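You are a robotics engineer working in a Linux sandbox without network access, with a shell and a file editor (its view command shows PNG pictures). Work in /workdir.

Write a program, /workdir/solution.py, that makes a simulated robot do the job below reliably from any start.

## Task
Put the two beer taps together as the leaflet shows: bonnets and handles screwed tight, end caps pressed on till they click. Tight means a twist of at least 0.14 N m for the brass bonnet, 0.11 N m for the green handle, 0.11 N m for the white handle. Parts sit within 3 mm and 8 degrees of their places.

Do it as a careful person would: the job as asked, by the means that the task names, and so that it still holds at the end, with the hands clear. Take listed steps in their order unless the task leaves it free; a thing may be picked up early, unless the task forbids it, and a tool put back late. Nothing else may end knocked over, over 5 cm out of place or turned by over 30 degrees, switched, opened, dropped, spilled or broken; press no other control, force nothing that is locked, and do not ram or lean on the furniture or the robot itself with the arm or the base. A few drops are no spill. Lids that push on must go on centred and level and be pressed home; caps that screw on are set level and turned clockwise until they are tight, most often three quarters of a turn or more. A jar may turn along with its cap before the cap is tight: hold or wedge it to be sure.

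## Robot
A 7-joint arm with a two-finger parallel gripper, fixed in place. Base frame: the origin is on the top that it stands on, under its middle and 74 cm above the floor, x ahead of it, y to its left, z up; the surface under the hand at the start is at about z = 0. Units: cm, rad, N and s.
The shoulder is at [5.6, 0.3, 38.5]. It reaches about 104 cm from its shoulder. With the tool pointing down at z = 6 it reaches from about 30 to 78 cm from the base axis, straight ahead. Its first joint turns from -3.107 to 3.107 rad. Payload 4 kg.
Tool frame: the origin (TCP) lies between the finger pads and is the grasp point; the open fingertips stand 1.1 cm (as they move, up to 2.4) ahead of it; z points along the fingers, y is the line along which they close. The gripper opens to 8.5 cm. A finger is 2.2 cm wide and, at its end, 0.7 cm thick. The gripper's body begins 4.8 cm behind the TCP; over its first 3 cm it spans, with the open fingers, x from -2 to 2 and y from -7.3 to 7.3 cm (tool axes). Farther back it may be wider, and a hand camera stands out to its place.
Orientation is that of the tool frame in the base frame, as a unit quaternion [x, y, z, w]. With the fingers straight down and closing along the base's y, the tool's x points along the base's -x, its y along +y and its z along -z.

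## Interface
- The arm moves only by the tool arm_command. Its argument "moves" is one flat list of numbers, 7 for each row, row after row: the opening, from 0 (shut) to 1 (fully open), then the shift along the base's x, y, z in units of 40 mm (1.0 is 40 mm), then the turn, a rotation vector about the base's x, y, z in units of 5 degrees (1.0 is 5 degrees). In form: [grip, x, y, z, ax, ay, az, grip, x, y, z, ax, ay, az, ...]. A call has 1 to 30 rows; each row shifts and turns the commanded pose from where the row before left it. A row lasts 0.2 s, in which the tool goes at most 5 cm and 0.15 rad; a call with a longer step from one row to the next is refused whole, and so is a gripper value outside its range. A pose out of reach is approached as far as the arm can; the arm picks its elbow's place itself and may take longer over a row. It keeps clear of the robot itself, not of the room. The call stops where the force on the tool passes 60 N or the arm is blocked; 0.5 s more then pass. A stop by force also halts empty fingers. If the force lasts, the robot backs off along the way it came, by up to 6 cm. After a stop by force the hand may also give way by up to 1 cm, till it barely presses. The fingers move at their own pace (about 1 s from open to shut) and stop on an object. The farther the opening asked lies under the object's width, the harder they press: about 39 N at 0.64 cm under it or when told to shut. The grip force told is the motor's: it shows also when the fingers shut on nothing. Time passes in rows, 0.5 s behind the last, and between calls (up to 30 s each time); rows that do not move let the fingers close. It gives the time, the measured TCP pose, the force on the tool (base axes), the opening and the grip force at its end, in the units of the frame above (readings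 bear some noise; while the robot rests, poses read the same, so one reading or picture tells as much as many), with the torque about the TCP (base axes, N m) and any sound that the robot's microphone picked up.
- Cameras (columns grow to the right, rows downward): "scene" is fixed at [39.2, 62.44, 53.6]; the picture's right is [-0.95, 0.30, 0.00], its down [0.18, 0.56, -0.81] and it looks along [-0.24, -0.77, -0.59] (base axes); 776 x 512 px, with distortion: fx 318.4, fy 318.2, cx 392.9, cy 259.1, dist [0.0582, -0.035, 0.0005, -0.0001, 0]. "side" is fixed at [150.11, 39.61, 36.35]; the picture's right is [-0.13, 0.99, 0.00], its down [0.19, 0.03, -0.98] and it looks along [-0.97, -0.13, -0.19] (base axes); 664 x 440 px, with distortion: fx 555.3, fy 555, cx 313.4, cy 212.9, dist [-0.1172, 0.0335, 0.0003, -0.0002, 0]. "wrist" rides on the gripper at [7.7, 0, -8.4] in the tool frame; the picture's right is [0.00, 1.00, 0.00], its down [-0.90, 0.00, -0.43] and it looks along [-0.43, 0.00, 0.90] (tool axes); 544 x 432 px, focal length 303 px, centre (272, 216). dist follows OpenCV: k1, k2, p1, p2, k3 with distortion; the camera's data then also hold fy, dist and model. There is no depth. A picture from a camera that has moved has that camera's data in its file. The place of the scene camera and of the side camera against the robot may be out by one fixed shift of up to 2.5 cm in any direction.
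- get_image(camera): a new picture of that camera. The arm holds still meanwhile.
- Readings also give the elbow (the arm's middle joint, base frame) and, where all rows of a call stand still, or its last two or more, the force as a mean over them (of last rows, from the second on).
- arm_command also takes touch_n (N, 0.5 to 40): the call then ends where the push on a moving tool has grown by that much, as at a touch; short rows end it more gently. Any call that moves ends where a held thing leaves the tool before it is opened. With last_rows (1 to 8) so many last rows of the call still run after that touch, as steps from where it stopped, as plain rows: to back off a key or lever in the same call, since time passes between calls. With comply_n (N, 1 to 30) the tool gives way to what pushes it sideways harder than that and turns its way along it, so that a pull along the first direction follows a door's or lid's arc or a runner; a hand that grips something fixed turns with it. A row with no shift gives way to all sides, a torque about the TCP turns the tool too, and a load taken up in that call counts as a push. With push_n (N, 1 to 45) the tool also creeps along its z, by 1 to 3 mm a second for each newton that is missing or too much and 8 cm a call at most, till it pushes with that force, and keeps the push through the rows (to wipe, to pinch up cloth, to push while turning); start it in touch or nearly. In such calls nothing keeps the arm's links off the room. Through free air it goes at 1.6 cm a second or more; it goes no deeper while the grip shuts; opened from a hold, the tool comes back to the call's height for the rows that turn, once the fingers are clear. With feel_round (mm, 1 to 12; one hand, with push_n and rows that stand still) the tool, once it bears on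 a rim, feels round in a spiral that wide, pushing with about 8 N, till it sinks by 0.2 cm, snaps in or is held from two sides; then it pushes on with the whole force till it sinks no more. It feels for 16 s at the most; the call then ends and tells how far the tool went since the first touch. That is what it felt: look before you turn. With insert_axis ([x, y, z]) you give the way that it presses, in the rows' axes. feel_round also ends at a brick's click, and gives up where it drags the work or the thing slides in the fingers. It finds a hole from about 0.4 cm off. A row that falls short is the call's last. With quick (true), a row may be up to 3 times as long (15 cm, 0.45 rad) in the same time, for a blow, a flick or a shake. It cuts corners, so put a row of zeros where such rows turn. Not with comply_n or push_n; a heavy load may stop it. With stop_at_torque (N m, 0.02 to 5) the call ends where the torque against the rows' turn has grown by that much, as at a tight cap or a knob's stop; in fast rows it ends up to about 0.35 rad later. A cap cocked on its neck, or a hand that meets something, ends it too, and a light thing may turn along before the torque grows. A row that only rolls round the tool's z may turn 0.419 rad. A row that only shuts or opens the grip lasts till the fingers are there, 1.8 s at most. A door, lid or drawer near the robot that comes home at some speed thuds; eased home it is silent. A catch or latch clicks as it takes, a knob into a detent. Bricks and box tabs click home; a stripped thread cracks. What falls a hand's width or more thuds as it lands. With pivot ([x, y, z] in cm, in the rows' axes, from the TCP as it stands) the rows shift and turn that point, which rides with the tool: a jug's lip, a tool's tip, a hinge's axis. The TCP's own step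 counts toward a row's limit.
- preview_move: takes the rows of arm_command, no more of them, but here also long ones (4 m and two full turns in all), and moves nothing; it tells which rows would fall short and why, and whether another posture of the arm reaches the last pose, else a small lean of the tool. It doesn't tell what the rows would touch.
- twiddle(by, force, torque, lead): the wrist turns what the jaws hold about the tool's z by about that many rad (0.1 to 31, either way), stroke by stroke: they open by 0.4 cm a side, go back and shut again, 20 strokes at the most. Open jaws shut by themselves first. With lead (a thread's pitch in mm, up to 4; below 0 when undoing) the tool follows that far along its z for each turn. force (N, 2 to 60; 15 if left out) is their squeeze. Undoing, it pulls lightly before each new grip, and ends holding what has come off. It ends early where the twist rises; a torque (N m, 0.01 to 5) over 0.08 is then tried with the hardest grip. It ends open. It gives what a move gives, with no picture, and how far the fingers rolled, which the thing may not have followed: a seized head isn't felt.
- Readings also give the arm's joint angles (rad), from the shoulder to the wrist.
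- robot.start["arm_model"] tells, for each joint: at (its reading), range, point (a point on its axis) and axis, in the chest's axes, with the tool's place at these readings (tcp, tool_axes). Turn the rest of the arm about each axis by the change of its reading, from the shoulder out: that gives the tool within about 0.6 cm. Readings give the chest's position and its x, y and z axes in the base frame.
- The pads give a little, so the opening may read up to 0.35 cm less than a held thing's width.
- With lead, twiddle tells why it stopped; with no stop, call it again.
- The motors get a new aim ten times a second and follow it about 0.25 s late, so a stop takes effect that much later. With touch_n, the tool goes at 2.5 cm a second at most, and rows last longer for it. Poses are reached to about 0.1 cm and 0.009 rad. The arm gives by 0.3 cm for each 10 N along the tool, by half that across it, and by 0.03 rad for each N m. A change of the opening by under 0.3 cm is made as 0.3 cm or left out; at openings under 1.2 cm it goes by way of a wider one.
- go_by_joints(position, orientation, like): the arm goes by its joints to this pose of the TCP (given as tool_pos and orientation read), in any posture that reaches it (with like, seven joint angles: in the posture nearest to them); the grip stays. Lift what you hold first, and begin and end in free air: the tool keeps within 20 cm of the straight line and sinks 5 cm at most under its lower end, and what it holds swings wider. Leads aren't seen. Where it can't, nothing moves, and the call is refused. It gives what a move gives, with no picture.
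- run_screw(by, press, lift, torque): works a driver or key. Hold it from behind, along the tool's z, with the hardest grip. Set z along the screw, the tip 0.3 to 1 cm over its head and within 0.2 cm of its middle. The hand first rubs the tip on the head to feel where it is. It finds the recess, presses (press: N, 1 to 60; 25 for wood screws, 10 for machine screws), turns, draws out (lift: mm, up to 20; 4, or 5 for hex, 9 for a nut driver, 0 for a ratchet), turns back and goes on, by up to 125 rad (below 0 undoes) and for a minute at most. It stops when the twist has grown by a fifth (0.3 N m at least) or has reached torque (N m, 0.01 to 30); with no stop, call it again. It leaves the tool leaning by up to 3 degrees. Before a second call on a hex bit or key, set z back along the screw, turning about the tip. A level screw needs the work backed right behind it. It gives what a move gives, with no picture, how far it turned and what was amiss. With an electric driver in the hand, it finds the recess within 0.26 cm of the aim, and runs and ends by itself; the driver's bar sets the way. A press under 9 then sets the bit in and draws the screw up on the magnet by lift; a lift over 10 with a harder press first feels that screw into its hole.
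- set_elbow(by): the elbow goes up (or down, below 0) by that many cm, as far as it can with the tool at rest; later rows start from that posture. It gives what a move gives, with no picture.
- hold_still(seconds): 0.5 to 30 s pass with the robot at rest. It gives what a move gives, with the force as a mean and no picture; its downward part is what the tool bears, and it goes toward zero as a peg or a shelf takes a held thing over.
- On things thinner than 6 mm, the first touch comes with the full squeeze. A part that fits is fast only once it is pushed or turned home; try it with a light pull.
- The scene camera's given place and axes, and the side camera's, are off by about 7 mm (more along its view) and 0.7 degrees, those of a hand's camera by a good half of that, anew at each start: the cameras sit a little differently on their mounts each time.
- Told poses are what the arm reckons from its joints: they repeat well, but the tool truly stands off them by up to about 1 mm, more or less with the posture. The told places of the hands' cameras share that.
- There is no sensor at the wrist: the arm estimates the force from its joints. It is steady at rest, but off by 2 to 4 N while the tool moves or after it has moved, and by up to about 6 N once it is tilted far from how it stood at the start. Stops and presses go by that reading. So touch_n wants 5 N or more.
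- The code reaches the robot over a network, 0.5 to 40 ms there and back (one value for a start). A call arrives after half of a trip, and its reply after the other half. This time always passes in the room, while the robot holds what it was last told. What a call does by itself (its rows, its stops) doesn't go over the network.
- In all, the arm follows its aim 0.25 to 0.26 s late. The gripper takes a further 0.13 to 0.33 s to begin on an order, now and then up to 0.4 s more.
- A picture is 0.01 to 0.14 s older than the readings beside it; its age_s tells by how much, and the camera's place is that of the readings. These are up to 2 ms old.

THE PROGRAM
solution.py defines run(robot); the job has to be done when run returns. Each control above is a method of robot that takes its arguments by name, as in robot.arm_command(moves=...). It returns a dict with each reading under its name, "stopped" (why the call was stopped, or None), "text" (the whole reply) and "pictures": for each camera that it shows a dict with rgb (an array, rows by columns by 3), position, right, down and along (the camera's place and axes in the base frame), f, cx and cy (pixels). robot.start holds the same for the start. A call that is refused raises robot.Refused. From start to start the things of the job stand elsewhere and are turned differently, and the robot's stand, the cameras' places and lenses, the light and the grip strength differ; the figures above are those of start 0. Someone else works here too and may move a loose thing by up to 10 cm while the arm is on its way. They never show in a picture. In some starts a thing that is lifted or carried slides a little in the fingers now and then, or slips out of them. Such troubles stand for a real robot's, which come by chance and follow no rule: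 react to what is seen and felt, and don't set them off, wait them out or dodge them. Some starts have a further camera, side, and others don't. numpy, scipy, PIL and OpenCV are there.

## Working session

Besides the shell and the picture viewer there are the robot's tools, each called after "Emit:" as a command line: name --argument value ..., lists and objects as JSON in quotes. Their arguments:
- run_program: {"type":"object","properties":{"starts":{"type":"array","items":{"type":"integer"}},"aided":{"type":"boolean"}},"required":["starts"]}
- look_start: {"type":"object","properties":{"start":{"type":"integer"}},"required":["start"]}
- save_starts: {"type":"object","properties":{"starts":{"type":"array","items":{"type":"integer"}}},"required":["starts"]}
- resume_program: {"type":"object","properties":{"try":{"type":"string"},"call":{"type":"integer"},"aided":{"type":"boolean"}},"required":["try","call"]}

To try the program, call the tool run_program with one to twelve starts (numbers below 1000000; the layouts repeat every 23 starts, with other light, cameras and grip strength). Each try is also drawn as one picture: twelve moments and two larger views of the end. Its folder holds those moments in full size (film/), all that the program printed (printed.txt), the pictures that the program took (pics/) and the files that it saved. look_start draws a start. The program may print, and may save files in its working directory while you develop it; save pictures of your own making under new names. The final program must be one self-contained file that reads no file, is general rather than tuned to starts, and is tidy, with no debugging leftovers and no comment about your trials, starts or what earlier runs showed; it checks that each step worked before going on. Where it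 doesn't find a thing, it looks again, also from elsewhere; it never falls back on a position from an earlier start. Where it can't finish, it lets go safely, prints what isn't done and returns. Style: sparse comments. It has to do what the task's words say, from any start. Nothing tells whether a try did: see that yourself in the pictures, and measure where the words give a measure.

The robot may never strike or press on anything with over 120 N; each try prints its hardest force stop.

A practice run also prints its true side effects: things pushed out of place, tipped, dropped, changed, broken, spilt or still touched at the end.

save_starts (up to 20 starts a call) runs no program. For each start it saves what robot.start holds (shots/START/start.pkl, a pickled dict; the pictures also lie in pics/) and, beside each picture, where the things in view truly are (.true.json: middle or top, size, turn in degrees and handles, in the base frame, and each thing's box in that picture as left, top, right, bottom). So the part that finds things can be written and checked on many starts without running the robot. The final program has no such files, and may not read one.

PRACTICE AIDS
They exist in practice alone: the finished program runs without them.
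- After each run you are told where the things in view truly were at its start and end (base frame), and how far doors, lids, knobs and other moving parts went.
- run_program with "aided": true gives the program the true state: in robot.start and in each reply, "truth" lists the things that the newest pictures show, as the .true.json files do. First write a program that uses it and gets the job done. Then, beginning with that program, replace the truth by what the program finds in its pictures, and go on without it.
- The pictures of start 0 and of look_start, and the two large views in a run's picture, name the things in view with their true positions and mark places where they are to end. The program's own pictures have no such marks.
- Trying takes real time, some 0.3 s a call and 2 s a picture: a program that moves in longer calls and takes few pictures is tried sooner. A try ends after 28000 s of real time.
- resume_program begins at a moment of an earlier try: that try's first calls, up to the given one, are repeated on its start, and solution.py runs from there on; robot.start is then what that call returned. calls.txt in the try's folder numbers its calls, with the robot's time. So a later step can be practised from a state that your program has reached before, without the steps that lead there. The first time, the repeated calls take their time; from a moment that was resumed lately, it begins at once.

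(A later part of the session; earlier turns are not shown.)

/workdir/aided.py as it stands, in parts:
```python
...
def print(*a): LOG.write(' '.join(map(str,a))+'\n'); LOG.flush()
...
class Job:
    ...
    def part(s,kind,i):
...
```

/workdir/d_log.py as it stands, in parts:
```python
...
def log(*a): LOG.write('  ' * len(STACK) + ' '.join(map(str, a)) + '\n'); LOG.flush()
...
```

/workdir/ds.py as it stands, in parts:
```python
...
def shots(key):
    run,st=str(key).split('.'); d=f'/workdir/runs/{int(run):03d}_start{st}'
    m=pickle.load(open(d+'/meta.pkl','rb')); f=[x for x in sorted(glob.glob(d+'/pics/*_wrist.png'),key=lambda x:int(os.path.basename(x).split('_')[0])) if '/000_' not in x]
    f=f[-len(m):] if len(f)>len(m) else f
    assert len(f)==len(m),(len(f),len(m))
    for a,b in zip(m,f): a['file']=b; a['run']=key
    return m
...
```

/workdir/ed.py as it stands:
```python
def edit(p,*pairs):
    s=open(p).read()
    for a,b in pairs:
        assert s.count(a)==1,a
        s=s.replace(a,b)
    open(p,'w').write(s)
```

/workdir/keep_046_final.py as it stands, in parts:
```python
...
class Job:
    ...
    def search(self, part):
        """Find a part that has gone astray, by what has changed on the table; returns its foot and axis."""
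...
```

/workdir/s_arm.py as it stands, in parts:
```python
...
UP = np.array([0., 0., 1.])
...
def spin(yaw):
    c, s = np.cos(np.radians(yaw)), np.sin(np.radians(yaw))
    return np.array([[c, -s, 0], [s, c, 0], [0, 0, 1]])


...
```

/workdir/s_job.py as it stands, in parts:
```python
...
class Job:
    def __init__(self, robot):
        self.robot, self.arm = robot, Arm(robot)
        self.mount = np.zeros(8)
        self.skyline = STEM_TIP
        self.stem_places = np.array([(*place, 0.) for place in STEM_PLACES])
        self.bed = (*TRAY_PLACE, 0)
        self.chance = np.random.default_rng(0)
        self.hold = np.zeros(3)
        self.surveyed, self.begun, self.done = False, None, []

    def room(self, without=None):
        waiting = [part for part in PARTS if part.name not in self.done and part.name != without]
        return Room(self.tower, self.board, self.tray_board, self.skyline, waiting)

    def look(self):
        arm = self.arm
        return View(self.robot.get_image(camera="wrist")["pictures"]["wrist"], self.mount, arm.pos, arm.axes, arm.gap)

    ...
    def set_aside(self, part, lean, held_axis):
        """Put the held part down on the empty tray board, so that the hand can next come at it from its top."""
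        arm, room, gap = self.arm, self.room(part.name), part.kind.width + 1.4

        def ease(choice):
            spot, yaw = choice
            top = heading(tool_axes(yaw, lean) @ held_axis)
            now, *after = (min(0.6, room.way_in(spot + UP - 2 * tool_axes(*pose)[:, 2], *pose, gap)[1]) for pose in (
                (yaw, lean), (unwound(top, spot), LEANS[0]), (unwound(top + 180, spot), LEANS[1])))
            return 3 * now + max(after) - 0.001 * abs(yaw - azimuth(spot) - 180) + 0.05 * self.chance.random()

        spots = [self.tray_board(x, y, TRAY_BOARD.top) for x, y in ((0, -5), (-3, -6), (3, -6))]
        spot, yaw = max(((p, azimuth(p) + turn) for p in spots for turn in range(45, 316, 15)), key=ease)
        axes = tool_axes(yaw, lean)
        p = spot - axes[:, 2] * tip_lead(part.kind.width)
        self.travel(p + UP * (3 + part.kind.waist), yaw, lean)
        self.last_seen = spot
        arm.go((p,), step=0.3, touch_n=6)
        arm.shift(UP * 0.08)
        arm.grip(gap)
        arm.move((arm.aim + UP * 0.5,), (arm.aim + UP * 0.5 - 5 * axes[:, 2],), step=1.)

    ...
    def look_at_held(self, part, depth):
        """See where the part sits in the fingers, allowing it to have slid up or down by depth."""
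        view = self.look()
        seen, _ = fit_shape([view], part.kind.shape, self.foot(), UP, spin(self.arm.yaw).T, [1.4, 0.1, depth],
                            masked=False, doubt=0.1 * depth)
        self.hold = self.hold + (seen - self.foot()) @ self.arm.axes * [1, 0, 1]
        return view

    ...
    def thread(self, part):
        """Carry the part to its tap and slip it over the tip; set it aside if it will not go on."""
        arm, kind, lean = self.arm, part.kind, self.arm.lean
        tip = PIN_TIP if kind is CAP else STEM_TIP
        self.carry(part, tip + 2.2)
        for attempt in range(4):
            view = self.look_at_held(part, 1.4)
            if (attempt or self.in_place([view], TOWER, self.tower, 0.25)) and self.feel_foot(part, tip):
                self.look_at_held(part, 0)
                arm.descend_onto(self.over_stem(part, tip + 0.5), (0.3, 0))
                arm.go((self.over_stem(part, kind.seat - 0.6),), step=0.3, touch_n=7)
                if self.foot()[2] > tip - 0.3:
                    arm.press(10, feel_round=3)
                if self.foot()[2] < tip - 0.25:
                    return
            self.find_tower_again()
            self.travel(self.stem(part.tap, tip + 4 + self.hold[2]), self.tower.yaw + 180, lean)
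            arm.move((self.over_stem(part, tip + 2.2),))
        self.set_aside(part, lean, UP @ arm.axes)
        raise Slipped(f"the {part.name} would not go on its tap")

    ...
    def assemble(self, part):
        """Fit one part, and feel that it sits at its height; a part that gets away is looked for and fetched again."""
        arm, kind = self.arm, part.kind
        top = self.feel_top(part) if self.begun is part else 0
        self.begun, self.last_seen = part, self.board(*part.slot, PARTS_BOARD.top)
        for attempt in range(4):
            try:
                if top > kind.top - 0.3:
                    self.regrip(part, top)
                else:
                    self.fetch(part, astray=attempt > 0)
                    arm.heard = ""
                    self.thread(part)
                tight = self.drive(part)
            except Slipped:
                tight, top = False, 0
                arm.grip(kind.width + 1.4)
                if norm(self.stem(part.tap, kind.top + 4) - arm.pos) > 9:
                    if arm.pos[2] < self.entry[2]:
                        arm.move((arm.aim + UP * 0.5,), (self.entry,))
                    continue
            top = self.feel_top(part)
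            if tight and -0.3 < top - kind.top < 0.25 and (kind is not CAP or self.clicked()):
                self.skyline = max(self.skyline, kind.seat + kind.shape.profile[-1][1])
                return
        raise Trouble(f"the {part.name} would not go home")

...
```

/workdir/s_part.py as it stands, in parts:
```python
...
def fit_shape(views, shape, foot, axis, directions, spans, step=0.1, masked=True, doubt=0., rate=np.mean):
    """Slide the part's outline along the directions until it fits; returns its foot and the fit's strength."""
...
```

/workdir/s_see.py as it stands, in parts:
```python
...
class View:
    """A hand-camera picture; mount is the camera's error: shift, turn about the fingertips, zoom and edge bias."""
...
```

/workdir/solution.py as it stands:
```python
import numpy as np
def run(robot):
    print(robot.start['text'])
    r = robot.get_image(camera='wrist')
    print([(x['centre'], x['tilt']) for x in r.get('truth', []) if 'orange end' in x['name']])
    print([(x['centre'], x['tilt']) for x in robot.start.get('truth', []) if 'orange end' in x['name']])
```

View /workdir/v/c58.png

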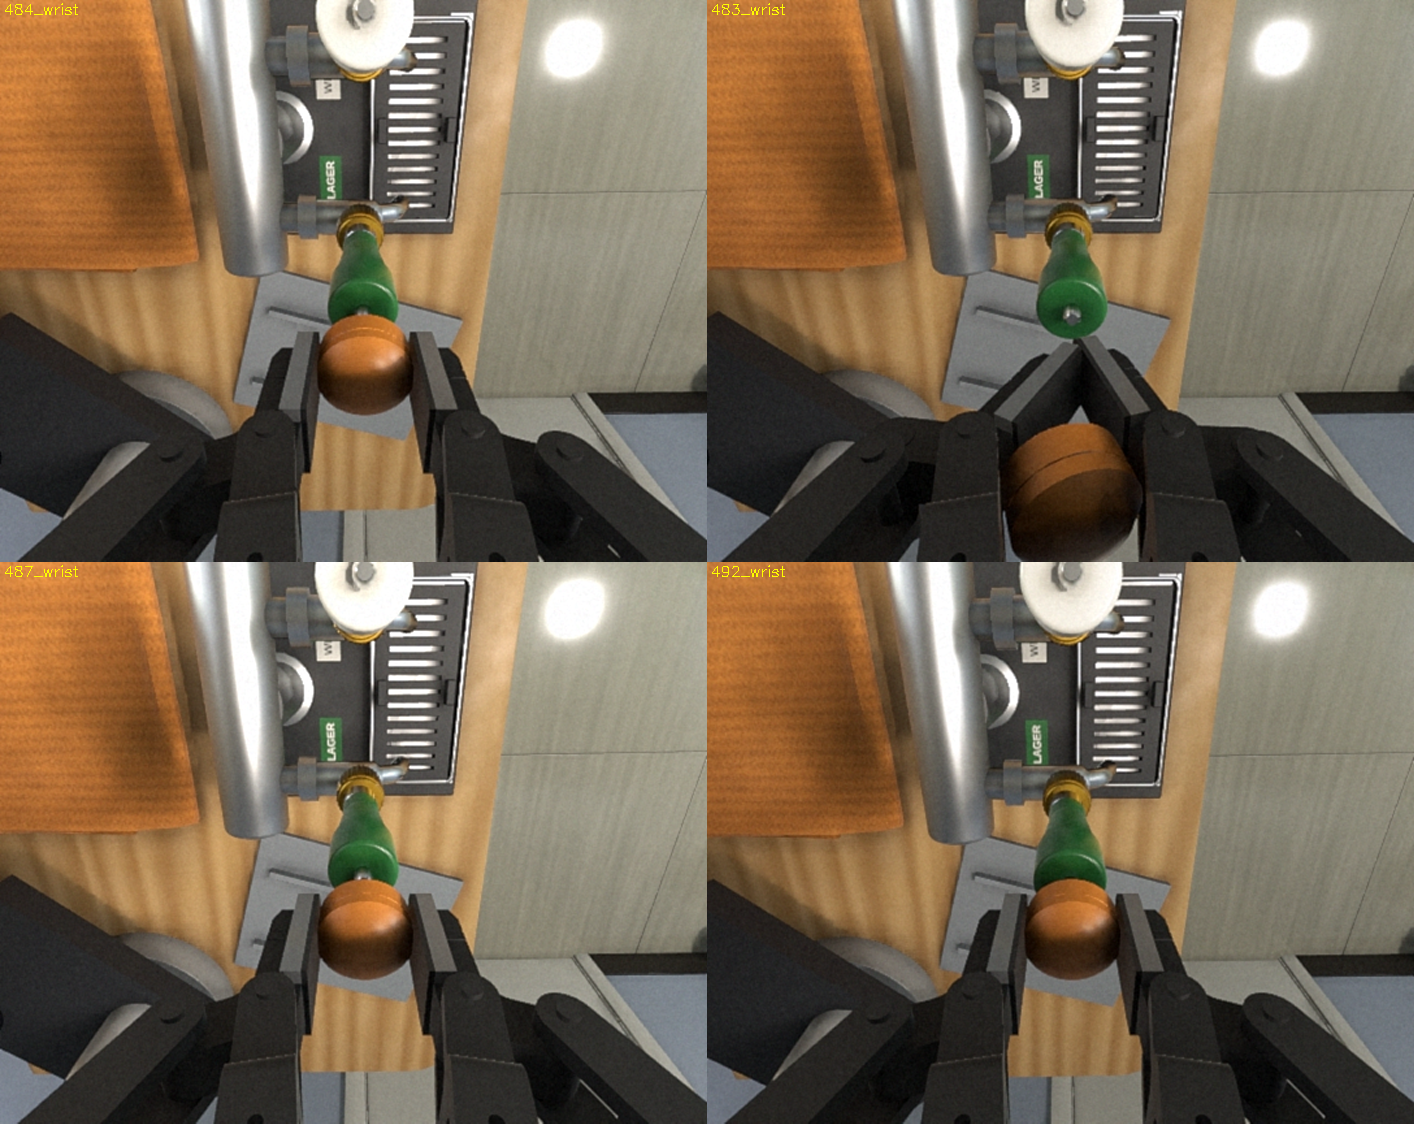

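```bash
cd /workdir && cp keep_046_final.py solution.py && cat s_see.py | head -120; cat ds.py; python3 - <<'EOF'
import glob, re, collections, numpy as np
S = collections.defaultdict(list)
for f in glob.glob('runs/04[0-7]_start*/log.txt') + glob.glob('runs/03[5-9]_start*/log.txt'):
    cur = None; prev = ''
    for l in open(f):
        if l.startswith('=='): cur = l.split(' call')[0][3:]
        if 'look_at_held ->' in l:
            m = re.search(r'fit_shape -> \(\[.*\] ([-0-9.]+)\)', prev)
            if m: S[cur.replace('first ', '').replace('second ', '')].append((float(m.group(1)), f.split('/')[1]))
        prev = l
for k, v in S.items():
    v.sort(); print(k, len(v), v[:4], 'median', v[len(v)//2][0])
EOF
```

```text
class Pose:
    """A place on the table: origin and turn about the vertical."""

    def __init__(self, x, y, yaw):
        self.origin, self.yaw = np.array([x, y, 0.]), yaw

    def __call__(self, *local):
        return self.origin + np.squeeze(np.array(local, float)) @ spin(self.yaw).T

    def local(self, p):
        return (p - self.origin) @ spin(self.yaw)

    def moved(self, x, y, yaw=0.):
        return Pose(*self(x, y, 0)[:2], self.yaw + yaw)


class View:
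    """A hand-camera picture; mount is the camera's error: shift, turn about the fingertips, zoom and edge bias."""

    def __init__(self, picture, mount, tool, tool_axes, gap):
        self.rgb = cv2.GaussianBlur(picture["rgb"].astype(np.float32), (0, 0), 0.7)
        self.log = np.log(self.rgb + 12)
        self.told_focal, self.centre = picture["f"], np.array([picture["cx"], picture["cy"]]) - 0.5
        self.told_eye = np.array(picture["position"], float)
        u, _, vt = np.linalg.svd(np.stack([picture[k] for k in ("right", "down", "along")], 1))
        self.told_axes = u @ vt
        self.tool, self.tool_axes, self.gap = tool, tool_axes, gap
        self.set_mount(mount)
        self.mask_fingers()
        level = cv2.GaussianBlur(self.rgb, (0, 0), 6) + 12
        gx, gy = (cv2.Sobel(self.rgb, cv2.CV_32F, i, 1 - i, scale=1 / 8) / level for i in (1, 0))
        xx, yy, xy = (gx * gx).mean(-1), (gy * gy).mean(-1), (gx * gy).mean(-1)
        strength = np.log1p(np.sqrt(xx + yy) / 0.03) / (xx + yy + 1e-4)
        self.edges = np.dstack([(xx - yy) * strength, 2 * xy * strength])

    def set_mount(self, mount):
        pivot = (self.tool - self.told_eye) @ self.told_axes
        self.axes = self.told_axes @ Rotation.from_rotvec(mount[3:6], degrees=True).as_matrix()
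        self.focal = self.told_focal * (1 + mount[6])
        self.eye = self.tool + self.tool_axes @ mount[:3] - self.axes @ (pivot * [1, 1, 1 + mount[6]])

    def mask_fingers(self):
        mask = np.ones(self.rgb.shape[:2], np.float32)
        outline = np.array([[1.2, 0, 0], [1.2, 1, 0], [1.4, 2.2, -3.2], [1, 7.5, -5.6],
                            [-3, 7.5, -7], [-3, 0, -7], [-1.2, 0, 0]]) + [0, self.gap / 2, tip_lead(self.gap)]
        for side in (-1, 1):
            uv = self.project(self.tool + outline * [1, side, 1] @ self.tool_axes.T)
            cv2.fillPoly(mask, [uv.round().astype(np.int32)], 0)
        self.clear = cv2.erode(mask, np.ones((9, 9)), borderValue=0)

    def project(self, points):
        d = (points - self.eye) @ self.axes
        return d[..., :2] / np.maximum(d[..., 2:], 0.1) * self.focal + self.centre

    def on_plane(self, z):
        """The point at this height that each pixel shows."""
        uv = np.dstack(np.indices(self.clear.shape)[::-1])
        rays = np.dstack([(uv - self.centre) / self.focal, np.ones(self.clear.shape)]) @ self.axes.T
        return self.eye + rays * (z - self.eye[2]) / rays[..., 2:]

    def edge_match(self, points, tangents):
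        """How well the picture's edges follow these 3D curve points."""
        uv = self.project(points)
        du, dv = np.moveaxis(self.project(points + 0.05 * tangents) - uv, -1, 0)
        edges = self.sample(self.edges, uv)
        return (edges[..., 0] * (dv * dv - du * du) - edges[..., 1] * 2 * du * dv) / (du * du + dv * dv + 1e-9)

    @staticmethod
    def sample(image, uv):
        flat = uv.reshape(-1, 2).astype(np.float32)
        rows = np.resize(flat, (len(flat) // 1000 + 1, 1000, 2))
        values = cv2.remap(image, rows, None, cv2.INTER_LINEAR)
        return values.reshape(-1, *image.shape[2:])[:len(flat)].reshape(*uv.shape[:-1], *image.shape[2:])


def tint(log_rgb):
    """Brightness, warmth and greenness of log colours."""
    return log_rgb @ np.float32([[0.2, 1, -0.7], [0.2, 0, 1.4], [0.2, -1, -0.7]])


def paint(rgb):
    return tint(np.log(np.float32(rgb) + 12))


WOOD, SLATE, GREY, WHITE = (190, 145, 90), (70, 68, 64), (135, 137, 135), (225, 225, 215)
BLACK, BRASS, GREEN, ORANGE, BLUE = (42, 42, 40), (170, 135, 40), (55, 130, 65), (235, 150, 75), (65, 105, 190)

# A flat base: size, height, colour, and the marks (x, y, z, width, depth, colour) that tell its turn.
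Plate = namedtuple("Plate", "name size top colour marks")
TOWER = Plate("tap tower", (22., 22.), 1.2, SLATE,
              [(-5, 2.4, 1.2, 4.4, 1.8, GREEN), (5, 2.4, 1.2, 4.4, 1.8, WHITE), (0, 7.5, 16, 15, 3, GREY)])
PARTS_BOARD = Plate("parts board", (20., 25.), 1., GREY,
                    [(7.5, -4.5, 2, 2, 2, BLUE), (2.5, -4.5, 2, 2, 2, ORANGE), (-5, 2, 3, 2.4, 2.4, BRASS),
                     (5, 2, 3, 2.4, 2.4, BRASS), (5, 9, 7, 2, 2, GREEN)])
TRAY_BOARD = Plate("drip tray board", (21., 25.), 1., GREY, [(0, 5.95, 2.6, 16, 7, BLACK)])
PLATES = (TOWER, PARTS_BOARD, TRAY_BOARD)


def tints_at(views, points):
    """Each view's tint at the points, and a weight that favours the view from straight above."""
    tints, weights = [], []
    for view in views:
        uv = view.project(points)
        tints.append(tint(view.sample(view.log, uv)))
        weights.append(view.sample(view.clear, uv) * (view.eye[2] / norm(points - view.eye)) ** 12)
    return np.array(tints), np.array(weights)


def blend(views, points):
    tints, weights = tints_at(views, points)
    return ((tints * weights[..., None]).sum(0) / (weights.sum(0)[..., None] + 1e-9)).astype(np.float32)


def find_plate(views, plate, last=None, cell=0.5):
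    """Match a drawing of the plate against a top-down mosaic of the table; returns (pose, likeness).

    A plate that was measured before is looked for round its last pose, and without its marks, which may be gone.
    """
import glob,pickle,cv2,numpy as np,os
def shots(key):
    run,st=str(key).split('.'); d=f'/workdir/runs/{int(run):03d}_start{st}'
    m=pickle.load(open(d+'/meta.pkl','rb')); f=[x for x in sorted(glob.glob(d+'/pics/*_wrist.png'),key=lambda x:int(os.path.basename(x).split('_')[0])) if '/000_' not in x]
    f=f[-len(m):] if len(f)>len(m) else f
    assert len(f)==len(m),(len(f),len(m))
    for a,b in zip(m,f): a['file']=b; a['run']=key
    return m
if __name__=='__main__':
    import sys,re
    from mont import mont
    # ds.py cols scale x,y,w,h|- regex runs...
    m=[s for r in sys.argv[5:] for s in shots(r) if re.search(sys.argv[4],s['tag'])]
    x,y,w,h=map(int,sys.argv[3].split(',')) if sys.argv[3]!='-' else (0,0,544,432)
    cv2.imwrite('v/a.png',mont([cv2.imread(s['file'])[y:y+h,x:x+w] for s in m],int(sys.argv[1]),float(sys.argv[2]),[f"{s['run']} {s['tag']}" for s in m])); print(len(m))
seal 180 [(1.04, '036_start20'), (1.05, '036_start22'), (1.06, '036_start20'), (1.1, '036_start22')] median 1.68
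friction ring 173 [(0.71, '042_start40'), (0.72, '045_start52'), (0.73, '045_start52'), (0.73, '045_start52')] median 1.14
bonnet 176 [(1.05, '043_start25'), (1.08, '042_start38'), (1.12, '036_start22'), (1.12, '037_start25')] median 1.51
collar 172 [(0.9, '037_start25'), (0.94, '037_start28'), (0.94, '045_start52'), (0.95, '037_start28')] median 1.27
green handle 88 [(1.05, '037_start27'), (1.05, '042_start36'), (1.05, '045_start51'), (1.06, '037_start25')] median 1.32
white handle 89 [(0.88, '042_start37'), (0.92, '045_start52'), (0.93, '037_start32'), (0.93, '037_start34')] median 1.1
orange cap 84 [(1.36, '037_start28'), (1.38, '042_start36'), (1.38, '045_start51'), (1.39, '037_start30')] median 1.63
blue cap 86 [(1.18, '037_start28'), (1.18, '037_start28'), (1.26, '042_start36'), (1.27, '037_start25')] median 1.52
```

```bash
cd /workdir && cat > t_held.py <<'EOF'
import json, cv2, numpy as np, pickle
from solution import *
from ds import shots
np.set_printoptions(precision=2, suppress=True)
M = shots('47.58'); mount = M[-1]['mount']
def load(f, gap):
    c = json.load(open(f[:-3] + 'json')); c['rgb'] = cv2.imread(f)[..., ::-1]
    r, d, a = (np.array(c[k]) for k in ('right', 'down', 'along'))
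    # tool axes from the camera's
    y = r; z = 0.9022 * a - 0.4313 * d; x = np.cross(y, z); A = np.stack([x, y, z], 1)
    tool = np.array(c['position']) - A @ CAMERA
    return View(c, mount, tool, A, gap), tool, A
for f in ('runs/046_start58/pics/483_wrist.png', 'runs/046_start58/pics/488_wrist.png', 'runs/050_start58/pics/484_wrist.png'):
    v, tool, A = load(f, 3.)
    yaw = np.degrees(np.arctan2(-A[0, 1], A[1, 1]))
    foot = tool + A @ [0, 0, 2.36]
    for depth in (1.4, 0):
        seen, s = fit_shape([v], CAP_SHAPE, foot, UP, spin(yaw).T, [1.4, .1, depth], masked=False, doubt=.1 * depth)
        print(f, depth, (seen - tool) @ A, round(s, 2))
EOF
python3 t_held.py; grep -h "gap" runs/04[257]_start*/log.txt | head -0; python3 - <<'EOF'
import glob, pickle, collections, numpy as np
# gap when looking at the held part
G = collections.defaultdict(list)
for f in glob.glob('/workdir/runs/04[0-7]_start*/meta.pkl') + glob.glob('/workdir/runs/03[5-9]_start*/meta.pkl'):
    try: M = pickle.load(open(f, 'rb'))
    except Exception as e: continue
    for m in M:
        if 'look_at_held' in m['tag']: G[m['tag'].split()[-1]].append(m['gap'])
for k, v in G.items(): print(k, len(v), np.percentile(v, [0, 2, 50, 98, 100]))
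EOF
```

```text
runs/046_start58/pics/483_wrist.png 1.4 [-0.84  0.08  1.77] 0.33
runs/046_start58/pics/483_wrist.png 0 [-1.24  0.1   2.36] 0.38
runs/046_start58/pics/488_wrist.png 1.4 [-0.22  0.15  2.24] 0.54
runs/046_start58/pics/488_wrist.png 0 [-0.32  0.16  2.36] 0.57
runs/050_start58/pics/484_wrist.png 1.4 [ 0.07 -0.01  2.45] 1.66
runs/050_start58/pics/484_wrist.png 0 [ 0.14 -0.01  2.36] 1.62
seal 180 [1.36 1.36 1.76 1.8  1.81]
ring 173 [1.71   1.7144 1.79   1.81   1.81  ]
bonnet 176 [2.83 2.83 2.85 2.98 3.  ]
collar 172 [1.79 1.86 1.88 1.89 1.89]
handle 177 [2.83 2.83 2.88 2.89 2.89]
cap 170 [2.95   2.9538 3.     3.01   3.01  ]
```

```bash
cd /workdir && sed -n 90,175p s_room.py; cat d_shift.py | head -60; cat build.sh ed.py
```

```text
        return self.clearance((way[:, None] + hand_points(gap) @ tool_axes(yaw, lean).T).reshape(-1, 3))

    def way_in(self, p, yaw, lean, gap):
        """From where the hand can come down and then in along its fingers to p, and how much room it has."""
        axes = tool_axes(yaw, lean)
        wrist = p - WRIST_BACK * axes[:, 2]
        unfolded = norm((wrist - SHOULDER)[:2]) > 25
        if abs(yaw - azimuth(wrist) - 180) < 150 and unfolded and (into_reach(p, axes) == p).all():
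            for back in (4, 9, 15):
                entry = p + UP * 0.9 - back * axes[:, 2]
                room = self.clearance_along([p, p + UP * 0.9, entry, at_height(entry, 32)], yaw, lean, gap)
                if room > 0.1 and (into_reach(entry, axes) == entry).all():
                    return entry, room
        return None, 0

    def viewpoints(self, target):
        """Up to three poses, each with its entry, from which the camera sees the target from different sides."""
        found, sights = [], []
        for distance, lean, turn in product((9, 15, 22), (10, -25, -50), (0, 120, -120, 60, -60, 90, -90, 30, -30)):
            yaw = azimuth(target) + 180 + turn
            axes = tool_axes(yaw, lean)
            p = target - distance * axes[:, 2]
            eye = p + axes @ CAMERA
            sight = (eye - target) / norm(eye - target)
            if len(found) < 3 and all(norm(sight - other) > 0.45 for other in sights):
                entry, _ = self.way_in(p, yaw, lean, FULL_OPENING)
                if entry is not None and self.clearance(np.linspace(target + 2 * sight, eye, 20)) > 0:
                    found.append((entry, p, yaw, lean))
                    sights.append(sight)
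        return found

    def grasp_place(self, kind, foot, axis, yaw, lean):
        """The tool's place for gripping the part, as deep as the ground allows; None if that is too shallow."""
        axes, waist = tool_axes(yaw, lean), foot + axis * kind.waist
        floor = foot[2] - rest_height(kind.shape, axis)
        slant, lying = np.sin(np.radians(lean)), norm(axis[:2])
        aside, depth = (0.9 - 0.55 * lying) * slant * (waist[2] - floor < 1.1), 0.8 - 0.6 * lying * abs(slant)
        tips = waist + axes @ [-aside, 0, depth]
        corners = tips + block((-1.1, 1.1), np.array([-1, 1]) * (kind.width / 2 + 1.2), (0,)) @ axes.T
        ground = np.maximum(self.ground(corners), floor - 0.15)
        lift = max(0, (ground - corners[:, 2]).max() + 0.08)
        if lift * -axes[2, 2] < depth - 0.1 * lying + 0.45 * abs(axis @ axes[:, 1]):
            return tips + UP * lift - axes[:, 2] * tip_lead(kind.width)
        return None


def new_things(before, after, room, middle, size, cell=0.25):
    """Places where something of this size has turned up between two sets of pictures, the plainest first."""
    marks, kernel = [], np.ones((3, 3))
    for old, new in zip(before, after):
        uv = old.project(new.on_plane(1))
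        was = old.sample(old.log, uv)
        was += np.median(new.log - was, axis=(0, 1))
        change = norm(np.maximum(0, np.maximum(new.log - cv2.dilate(was, kernel), cv2.erode(was, kernel) - new.log)))
        backdrop = np.log(cv2.medianBlur(new.rgb.astype(np.uint8), 51) + np.float32(12))
        stands_out = np.clip(norm(new.log - backdrop) - norm(was - backdrop), 0, change)
        marks.append(cv2.GaussianBlur(np.minimum(stands_out, 0.6) * new.clear * old.sample(old.clear, uv), (0, 0), 3))
    span = np.arange(-40, 40, cell)
    points = block(span, span, (0,)) + at_height(middle, 0)
    points[:, 2] = room.ground(points)
    votes = np.array([[view.sample(mark, view.project(points + UP * z)) for view, mark in zip(after, marks)]
                      for z in (0.7, 1.7, 2.7)])
    score = (np.sqrt(np.sort(votes, 1)[:, -4:-1]).mean(1) ** 2).max(0)
    score = cv2.GaussianBlur(score.reshape(len(span), -1), (0, 0), 0.3 * size / cell).ravel()
    places = []
    while len(places) < 4:
        places.append(points[score.argmax()])
        score[norm((points - places[-1])[:, :2]) < 1.5 + 0.6 * size] = 0
    return places

_thread = Job.thread; _asm = Job.assemble; SEEN = set()
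SH = {'first seal': 0.9, 'second friction ring': 0.3, 'first bonnet': 2.5, 'first collar': 0.3, 'green handle': 0.7, 'white handle': 3, 'blue cap': 1.2}
def thread(self, part):
    if part.name in SH and part.name not in SEEN:
        SEEN.add(part.name); a = np.random.default_rng(int(self.arm.reply['clock'] * 100)).uniform(0, 6.28)
        self.tower = self.tower.moved(SH[part.name] * np.cos(a), SH[part.name] * np.sin(a)); log('SHIFT', SH[part.name], a)
    return _thread(self, part)
def assemble(self, part):
    if part.name == 'orange cap' and 'x' not in SEEN:
        SEEN.add('x'); raise Trouble('test')
    return _asm(self, part)
Job.thread = thread; Job.assemble = assemble
#!/bin/bash
# build.sh [extra files...]
cd /workdir; cat s_arm.py s_see.py s_part.py $(ls s_room.py 2>/dev/null) s_job.py "$@" > solution.py; python3 -m py_compile solution.py; wc -l solution.py
def edit(p,*pairs):
    s=open(p).read()
    for a,b in pairs:
        assert s.count(a)==1,a
        s=s.replace(a,b)
    open(p,'w').write(s)
```

```bash
cd /workdir && python3 - <<'EOF'
from ed import edit
edit('s_job.py',
('''        """See where the part sits in the fingers, allowing it to have slid up or down by depth."""
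        view = self.look()
        seen, _ = fit_shape([view], part.kind.shape, self.foot(), UP, spin(self.arm.yaw).T, [1.4, 0.1, depth],
                            masked=False, doubt=0.1 * depth)
''','''        """See where the part sits, up to depth higher or lower; returns the view, or None if not between the pads."""
        view = self.look()
        seen, strength = fit_shape([view], part.kind.shape, self.foot(), UP, spin(self.arm.yaw).T, [1.4, 0.1, depth],
                                   masked=False, doubt=0.1 * depth)
        if strength < 0.6:
            return None
'''),
('''set it aside if it will not go on."""''', '''set it aside if it is ill held or will not go on."""'''),
('''            view = self.look_at_held(part, 1.4)
''','''            view = self.look_at_held(part, 1.4)
            if view is None:
                break
'''),
('''        arm, room, gap = self.arm, self.room(part.name), part.kind.width + 1.4

        def ease''','''        arm, room, gap = self.arm, self.room(part.name), part.kind.width + 1.4
        self.entry = None

        def ease'''),
('''                    if arm.pos[2] < self.entry[2]:''','''                    if self.entry is not None and arm.pos[2] < self.entry[2]:'''),
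('''        self.hold = np.zeros(3)
''','''        self.hold, self.entry = np.zeros(3), None
'''))
EOF
cat > d_ill.py <<'EOF'

_lah = Job.look_at_held; SEEN = set()
def look_at_held(self, part, depth):
    if part.name in ('second seal', 'first friction ring', 'second bonnet', 'first collar', 'white handle', 'orange cap', 'blue cap') and part.name not in SEEN:
        SEEN.add(part.name); log('WHERE ill held'); return None
    return _lah(self, part, depth)
Job.look_at_held = look_at_held
EOF
./build.sh d_log.py d_ill.py; awk 'length>120' s_job.py
```

```text
1384 solution.py
```

Emit:
run_program --starts '[58,61,63,66]' --aided true

```text
start 58: the program ran to its end; ended at 1508 s after 730 calls; force stops 0; side effects: none; picture: runs/051_start58/film.png
truly, at the start (base frame, cm): tap tower middle [49.4, 8.2, 11.2], turned 44.0 degrees; drip pan middle [30.9, -16.4, 2.1], turned 28.0 degrees; drip grid middle [25.1, -5.3, 3.1], turned 28.0 degrees; rubber seal middle [66.7, 18.3, 1.4], turned 44.0 degrees; friction ring middle [73.9, 25.3, 1.4], turned 44.0 degrees; steel collar middle [62.9, 22.3, 1.7], turned 44.0 degrees; rubber seal middle [70.3, 21.8, 1.4], turned 44.0 degrees; friction ring middle [77.5, 28.8, 1.4], turned 44.0 degrees; steel collar middle [66.5, 25.8, 1.7], turned 44.0 degrees; brass bonnet middle [60.2, 28.7, 2.4], turned 44.0 degrees; green handle middle [62.5, 40.7, 5.1], turned 44.0 degrees; orange end cap middle [70.1, 29.3, 1.9], turned 44.0 degrees; brass bonnet middle [67.4, 35.7, 2.4], turned 44.0 degrees; white handle middle [55.3, 33.8, 5.1], turned 44.0 degrees; blue end cap middle [73.7, 32.7, 1.9], turned 44.0 degrees; orange t-shirt middle [27.9, 31.3, 1.3], its own corners (two of the hem, then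 the upper outer ends) [[16.6, 32.6, 2.5], [26.8, 42.9, 2.4], [23.3, 29.7, 1.0], [30.0, 34.8, 0.5]], the middle of its top edge [34.3, 25.0, 0.6], 22% lying open
truly, at the end (base frame, cm): tap tower middle [49.4, 8.2, 11.2], turned 44.0 degrees; drip pan middle [53.5, 4.0, 2.3], turned 44.0 degrees; drip grid middle [53.4, 4.0, 3.8], turned 44.0 degrees; rubber seal middle [46.2, 4.4, 18.1], turned 48.0 degrees; friction ring middle [46.1, 4.4, 18.9], turned 71.0 degrees; steel collar middle [46.2, 4.3, 20.5], turned 69.0 degrees; rubber seal middle [53.4, 11.4, 18.1], turned 53.0 degrees; friction ring middle [53.3, 11.3, 18.9], turned 84.0 degrees; steel collar middle [53.3, 11.3, 20.5], turned 66.0 degrees; brass bonnet middle [46.2, 4.4, 18.4], turned 47.0 degrees; green handle middle [46.2, 4.4, 25.3], turned 56.0 degrees; orange end cap middle [46.2, 4.4, 29.6], turned 75.0 degrees; brass bonnet middle [53.3, 11.4, 18.4], turned 61.0 degrees; white handle middle [53.3, 11.4, 25.3], turned 70.0 degrees; blue end cap middle [53.3, 11.4, 29.6], turned 45.0 degrees
truly, parts that move: left curtain slides from 0 (shut) to 806 (open) mm: 644.6 at the start, 644.6 to 644.6 on the way, 644.6 at the end

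start 61: the program ran to its end; ended at 1544 s after 742 calls; force stops 0; side effects: none; picture: runs/051_start61/film.png
truly, at the start (base frame, cm): tap tower middle [44.8, 10.0, 11.2], turned 45.0 degrees; drip pan middle [32.0, -10.6, 2.1], turned 45.0 degrees; drip grid middle [23.1, -1.9, 3.1], turned 45.0 degrees; rubber seal middle [67.5, 18.1, 1.4], turned 45.0 degrees; friction ring middle [74.6, 25.1, 1.4], turned 45.0 degrees; steel collar middle [63.6, 21.9, 1.7], turned 45.0 degrees; rubber seal middle [71.1, 21.6, 1.4], turned 45.0 degrees; friction ring middle [78.1, 28.7, 1.4], turned 45.0 degrees; steel collar middle [67.2, 25.5, 1.7], turned 45.0 degrees; brass bonnet middle [60.8, 28.3, 2.4], turned 45.0 degrees; green handle middle [62.9, 40.3, 5.1], turned 45.0 degrees; orange end cap middle [70.7, 29.0, 1.9], turned 45.0 degrees; brass bonnet middle [67.9, 35.4, 2.4], turned 45.0 degrees; white handle middle [55.8, 33.3, 5.1], turned 45.0 degrees; blue end cap middle [74.2, 32.6, 1.9], turned 45.0 degrees; tap parts board middle [65.7, 30.4, 1.1], turned 45.0 degrees
truly, at the end (base frame, cm): tap tower middle [44.8, 10.0, 11.2], turned 45.0 degrees; drip pan middle [49.0, 5.9, 2.3], turned 45.0 degrees; drip grid middle [49.0, 5.9, 3.8], turned 46.0 degrees; rubber seal middle [41.7, 6.1, 18.1], turned 50.0 degrees; friction ring middle [41.7, 6.1, 18.9], turned 71.0 degrees; steel collar middle [41.6, 6.1, 20.5], turned 117.0 degrees; rubber seal middle [48.7, 13.2, 18.1], turned 56.0 degrees; friction ring middle [48.6, 13.2, 18.9], turned 69.0 degrees; steel collar middle [48.7, 13.2, 20.5], turned 68.0 degrees; brass bonnet middle [41.6, 6.1, 18.4], turned 46.0 degrees; green handle middle [41.6, 6.1, 25.3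], turned 57.0 degrees; orange end cap middle [41.6, 6.1, 29.6], turned 66.0 degrees; brass bonnet middle [48.7, 13.2, 18.4], turned 63.0 degrees; white handle middle [48.7, 13.2, 25.3], turned 76.0 degrees; blue end cap middle [48.7, 13.2, 29.6], turned -11.0 degrees

start 63: the program ran to its end; ended at 1599 s after 757 calls; force stops 0; side effects: none; picture: runs/051_start63/film.png
truly, at the start (base frame, cm): tap tower middle [48.5, 11.0, 11.2], turned 34.0 degrees; drip pan middle [33.3, -12.0, 2.1], turned 44.0 degrees; drip grid middle [24.6, -3.0, 3.1], turned 44.0 degrees; rubber seal middle [67.5, 18.0, 1.4], turned 45.0 degrees; friction ring middle [74.6, 25.1, 1.4], turned 45.0 degrees; steel collar middle [63.6, 21.9, 1.7], turned 45.0 degrees; rubber seal middle [71.1, 21.6, 1.4], turned 45.0 degrees; friction ring middle [78.1, 28.6, 1.4], turned 45.0 degrees; steel collar middle [67.2, 25.5, 1.7], turned 45.0 degrees; brass bonnet middle [60.8, 28.3, 2.4], turned 45.0 degrees; green handle middle [62.9, 40.3, 5.1], turned 45.0 degrees; orange end cap middle [70.7, 29.0, 1.9], turned 45.0 degrees; brass bonnet middle [67.9, 35.4, 2.4], turned 45.0 degrees; white handle middle [55.9, 33.2, 5.1], turned 45.0 degrees; blue end cap middle [74.2, 32.5, 1.9], turned 45.0 degrees; left curtain middle [14.2, 59.9, 43.4], slid to 64.46 (shut 0.0, open 80.6)
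truly, at the end (base frame, cm): tap tower middle [48.5, 11.0, 11.2], turned 34.0 degrees; drip pan middle [51.8, 6.1, 2.3], turned 34.0 degrees; drip grid middle [51.8, 6.1, 3.8], turned 34.0 degrees; rubber seal middle [44.7, 7.8, 18.1], turned 48.0 degrees; friction ring middle [44.6, 7.8, 18.9], turned -2.0 degrees; steel collar middle [44.6, 7.8, 20.5], turned 67.0 degrees; rubber seal middle [53.0, 13.4, 18.1], turned 71.0 degrees; friction ring middle [52.9, 13.4, 18.9], turned 58.0 degrees; steel collar middle [52.9, 13.3, 20.5], turned 56.0 degrees; brass bonnet middle [44.6, 7.8, 18.4], turned 39.0 degrees; green handle middle [44.6, 7.8, 25.3], turned 47.0 degrees; orange end cap middle [44.6, 7.8, 29.6], turned 56.0 degrees; brass bonnet middle [52.9, 13.3, 18.4], turned 35.0 degrees; white handle middle [52.9, 13.3, 25.3], turned 78.0 degrees; blue end cap middle [52.9, 13.3, 29.6], turned 54.0 degrees
truly, parts that move: left curtain slides from 0 (shut) to 806 (open) mm: 644.6 at the start, 644.6 to 644.6 on the way, 644.6 at the end

start 66: the program ran to its end; ended at 1506 s after 723 calls; force stops 0; side effects: none; picture: runs/051_start66/film.png
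truly, at the start (base frame, cm): tap tower middle [48.0, 8.8, 11.2], turned 52.0 degrees; drip pan middle [31.2, -15.2, 2.1], turned 39.0 degrees; drip grid middle [23.3, -5.5, 3.1], turned 39.0 degrees; rubber seal middle [67.5, 18.1, 1.4], turned 45.0 degrees; friction ring middle [74.6, 25.1, 1.4], turned 45.0 degrees; steel collar middle [63.6, 21.9, 1.7], turned 45.0 degrees; rubber seal middle [71.1, 21.6, 1.4], turned 45.0 degrees; friction ring middle [78.1, 28.7, 1.4], turned 45.0 degrees; steel collar middle [67.2, 25.5, 1.7], turned 45.0 degrees; brass bonnet middle [60.8, 28.3, 2.4], turned 45.0 degrees; green handle middle [62.9, 40.3, 5.1], turned 45.0 degrees; orange end cap middle [70.7, 29.0, 1.9], turned 45.0 degrees; brass bonnet middle [67.9, 35.4, 2.4], turned 45.0 degrees; white handle middle [55.8, 33.3, 5.1], turned 45.0 degrees; blue end cap middle [74.2, 32.6, 1.9], turned 45.0 degrees; tap parts board middle [65.7, 30.4, 1.1], turned 45.0 degrees
truly, at the end (base frame, cm): tap tower middle [48.0, 8.8, 11.2], turned 52.0 degrees; drip pan middle [52.6, 5.2, 2.3], turned 52.0 degrees; drip grid middle [52.6, 5.1, 3.8], turned 52.0 degrees; rubber seal middle [45.3, 4.5, 18.1], turned 67.0 degrees; friction ring middle [45.3, 4.5, 18.9], turned 80.0 degrees; steel collar middle [45.3, 4.6, 20.5], turned 63.0 degrees; rubber seal middle [51.5, 12.5, 18.1], turned 62.0 degrees; friction ring middle [51.5, 12.5, 18.9], turned 76.0 degrees; steel collar middle [51.4, 12.4, 20.5], turned 87.0 degrees; brass bonnet middle [45.3, 4.6, 18.4], turned 54.0 degrees; green handle middle [45.3, 4.6, 25.3], turned 65.0 degrees; orange end cap middle [45.3, 4.6, 29.6], turned 77.0 degrees; brass bonnet middle [51.4, 12.5, 18.4], turned 9.0 degrees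; white handle middle [51.4, 12.5, 25.3], turned 81.0 degrees; blue end cap middle [51.4, 12.5, 29.6], turned 126.0 degrees
```

```bash
cd /workdir && for s in 58 61 63 66; do echo "--- $s"; grep -c "WHERE ill" runs/051_start$s/log.txt; grep "!!\|Traceback\|thud" runs/051_start$s/log.txt | grep -v "would not go on its tap" | cut -c1-150; grep -c "torque asked" runs/051_start$s/log.txt; grep -c "HEARD.*snap" runs/051_start$s/log.txt; cat runs/051_start$s/printed.txt; done; ./build.sh; awk 'length>120' solution.py; grep -n "print(\|open(\|truth\|pickle" solution.py; cp solution.py keep_052_final.py
```

```text
--- 58
7
4
2
--- 61
7
4
2
--- 63
7
4
2
--- 66
7
4
2
1307 solution.py
1306:        print(f"Stopped: {trouble}. Not done: {', '.join(left)}.")
```

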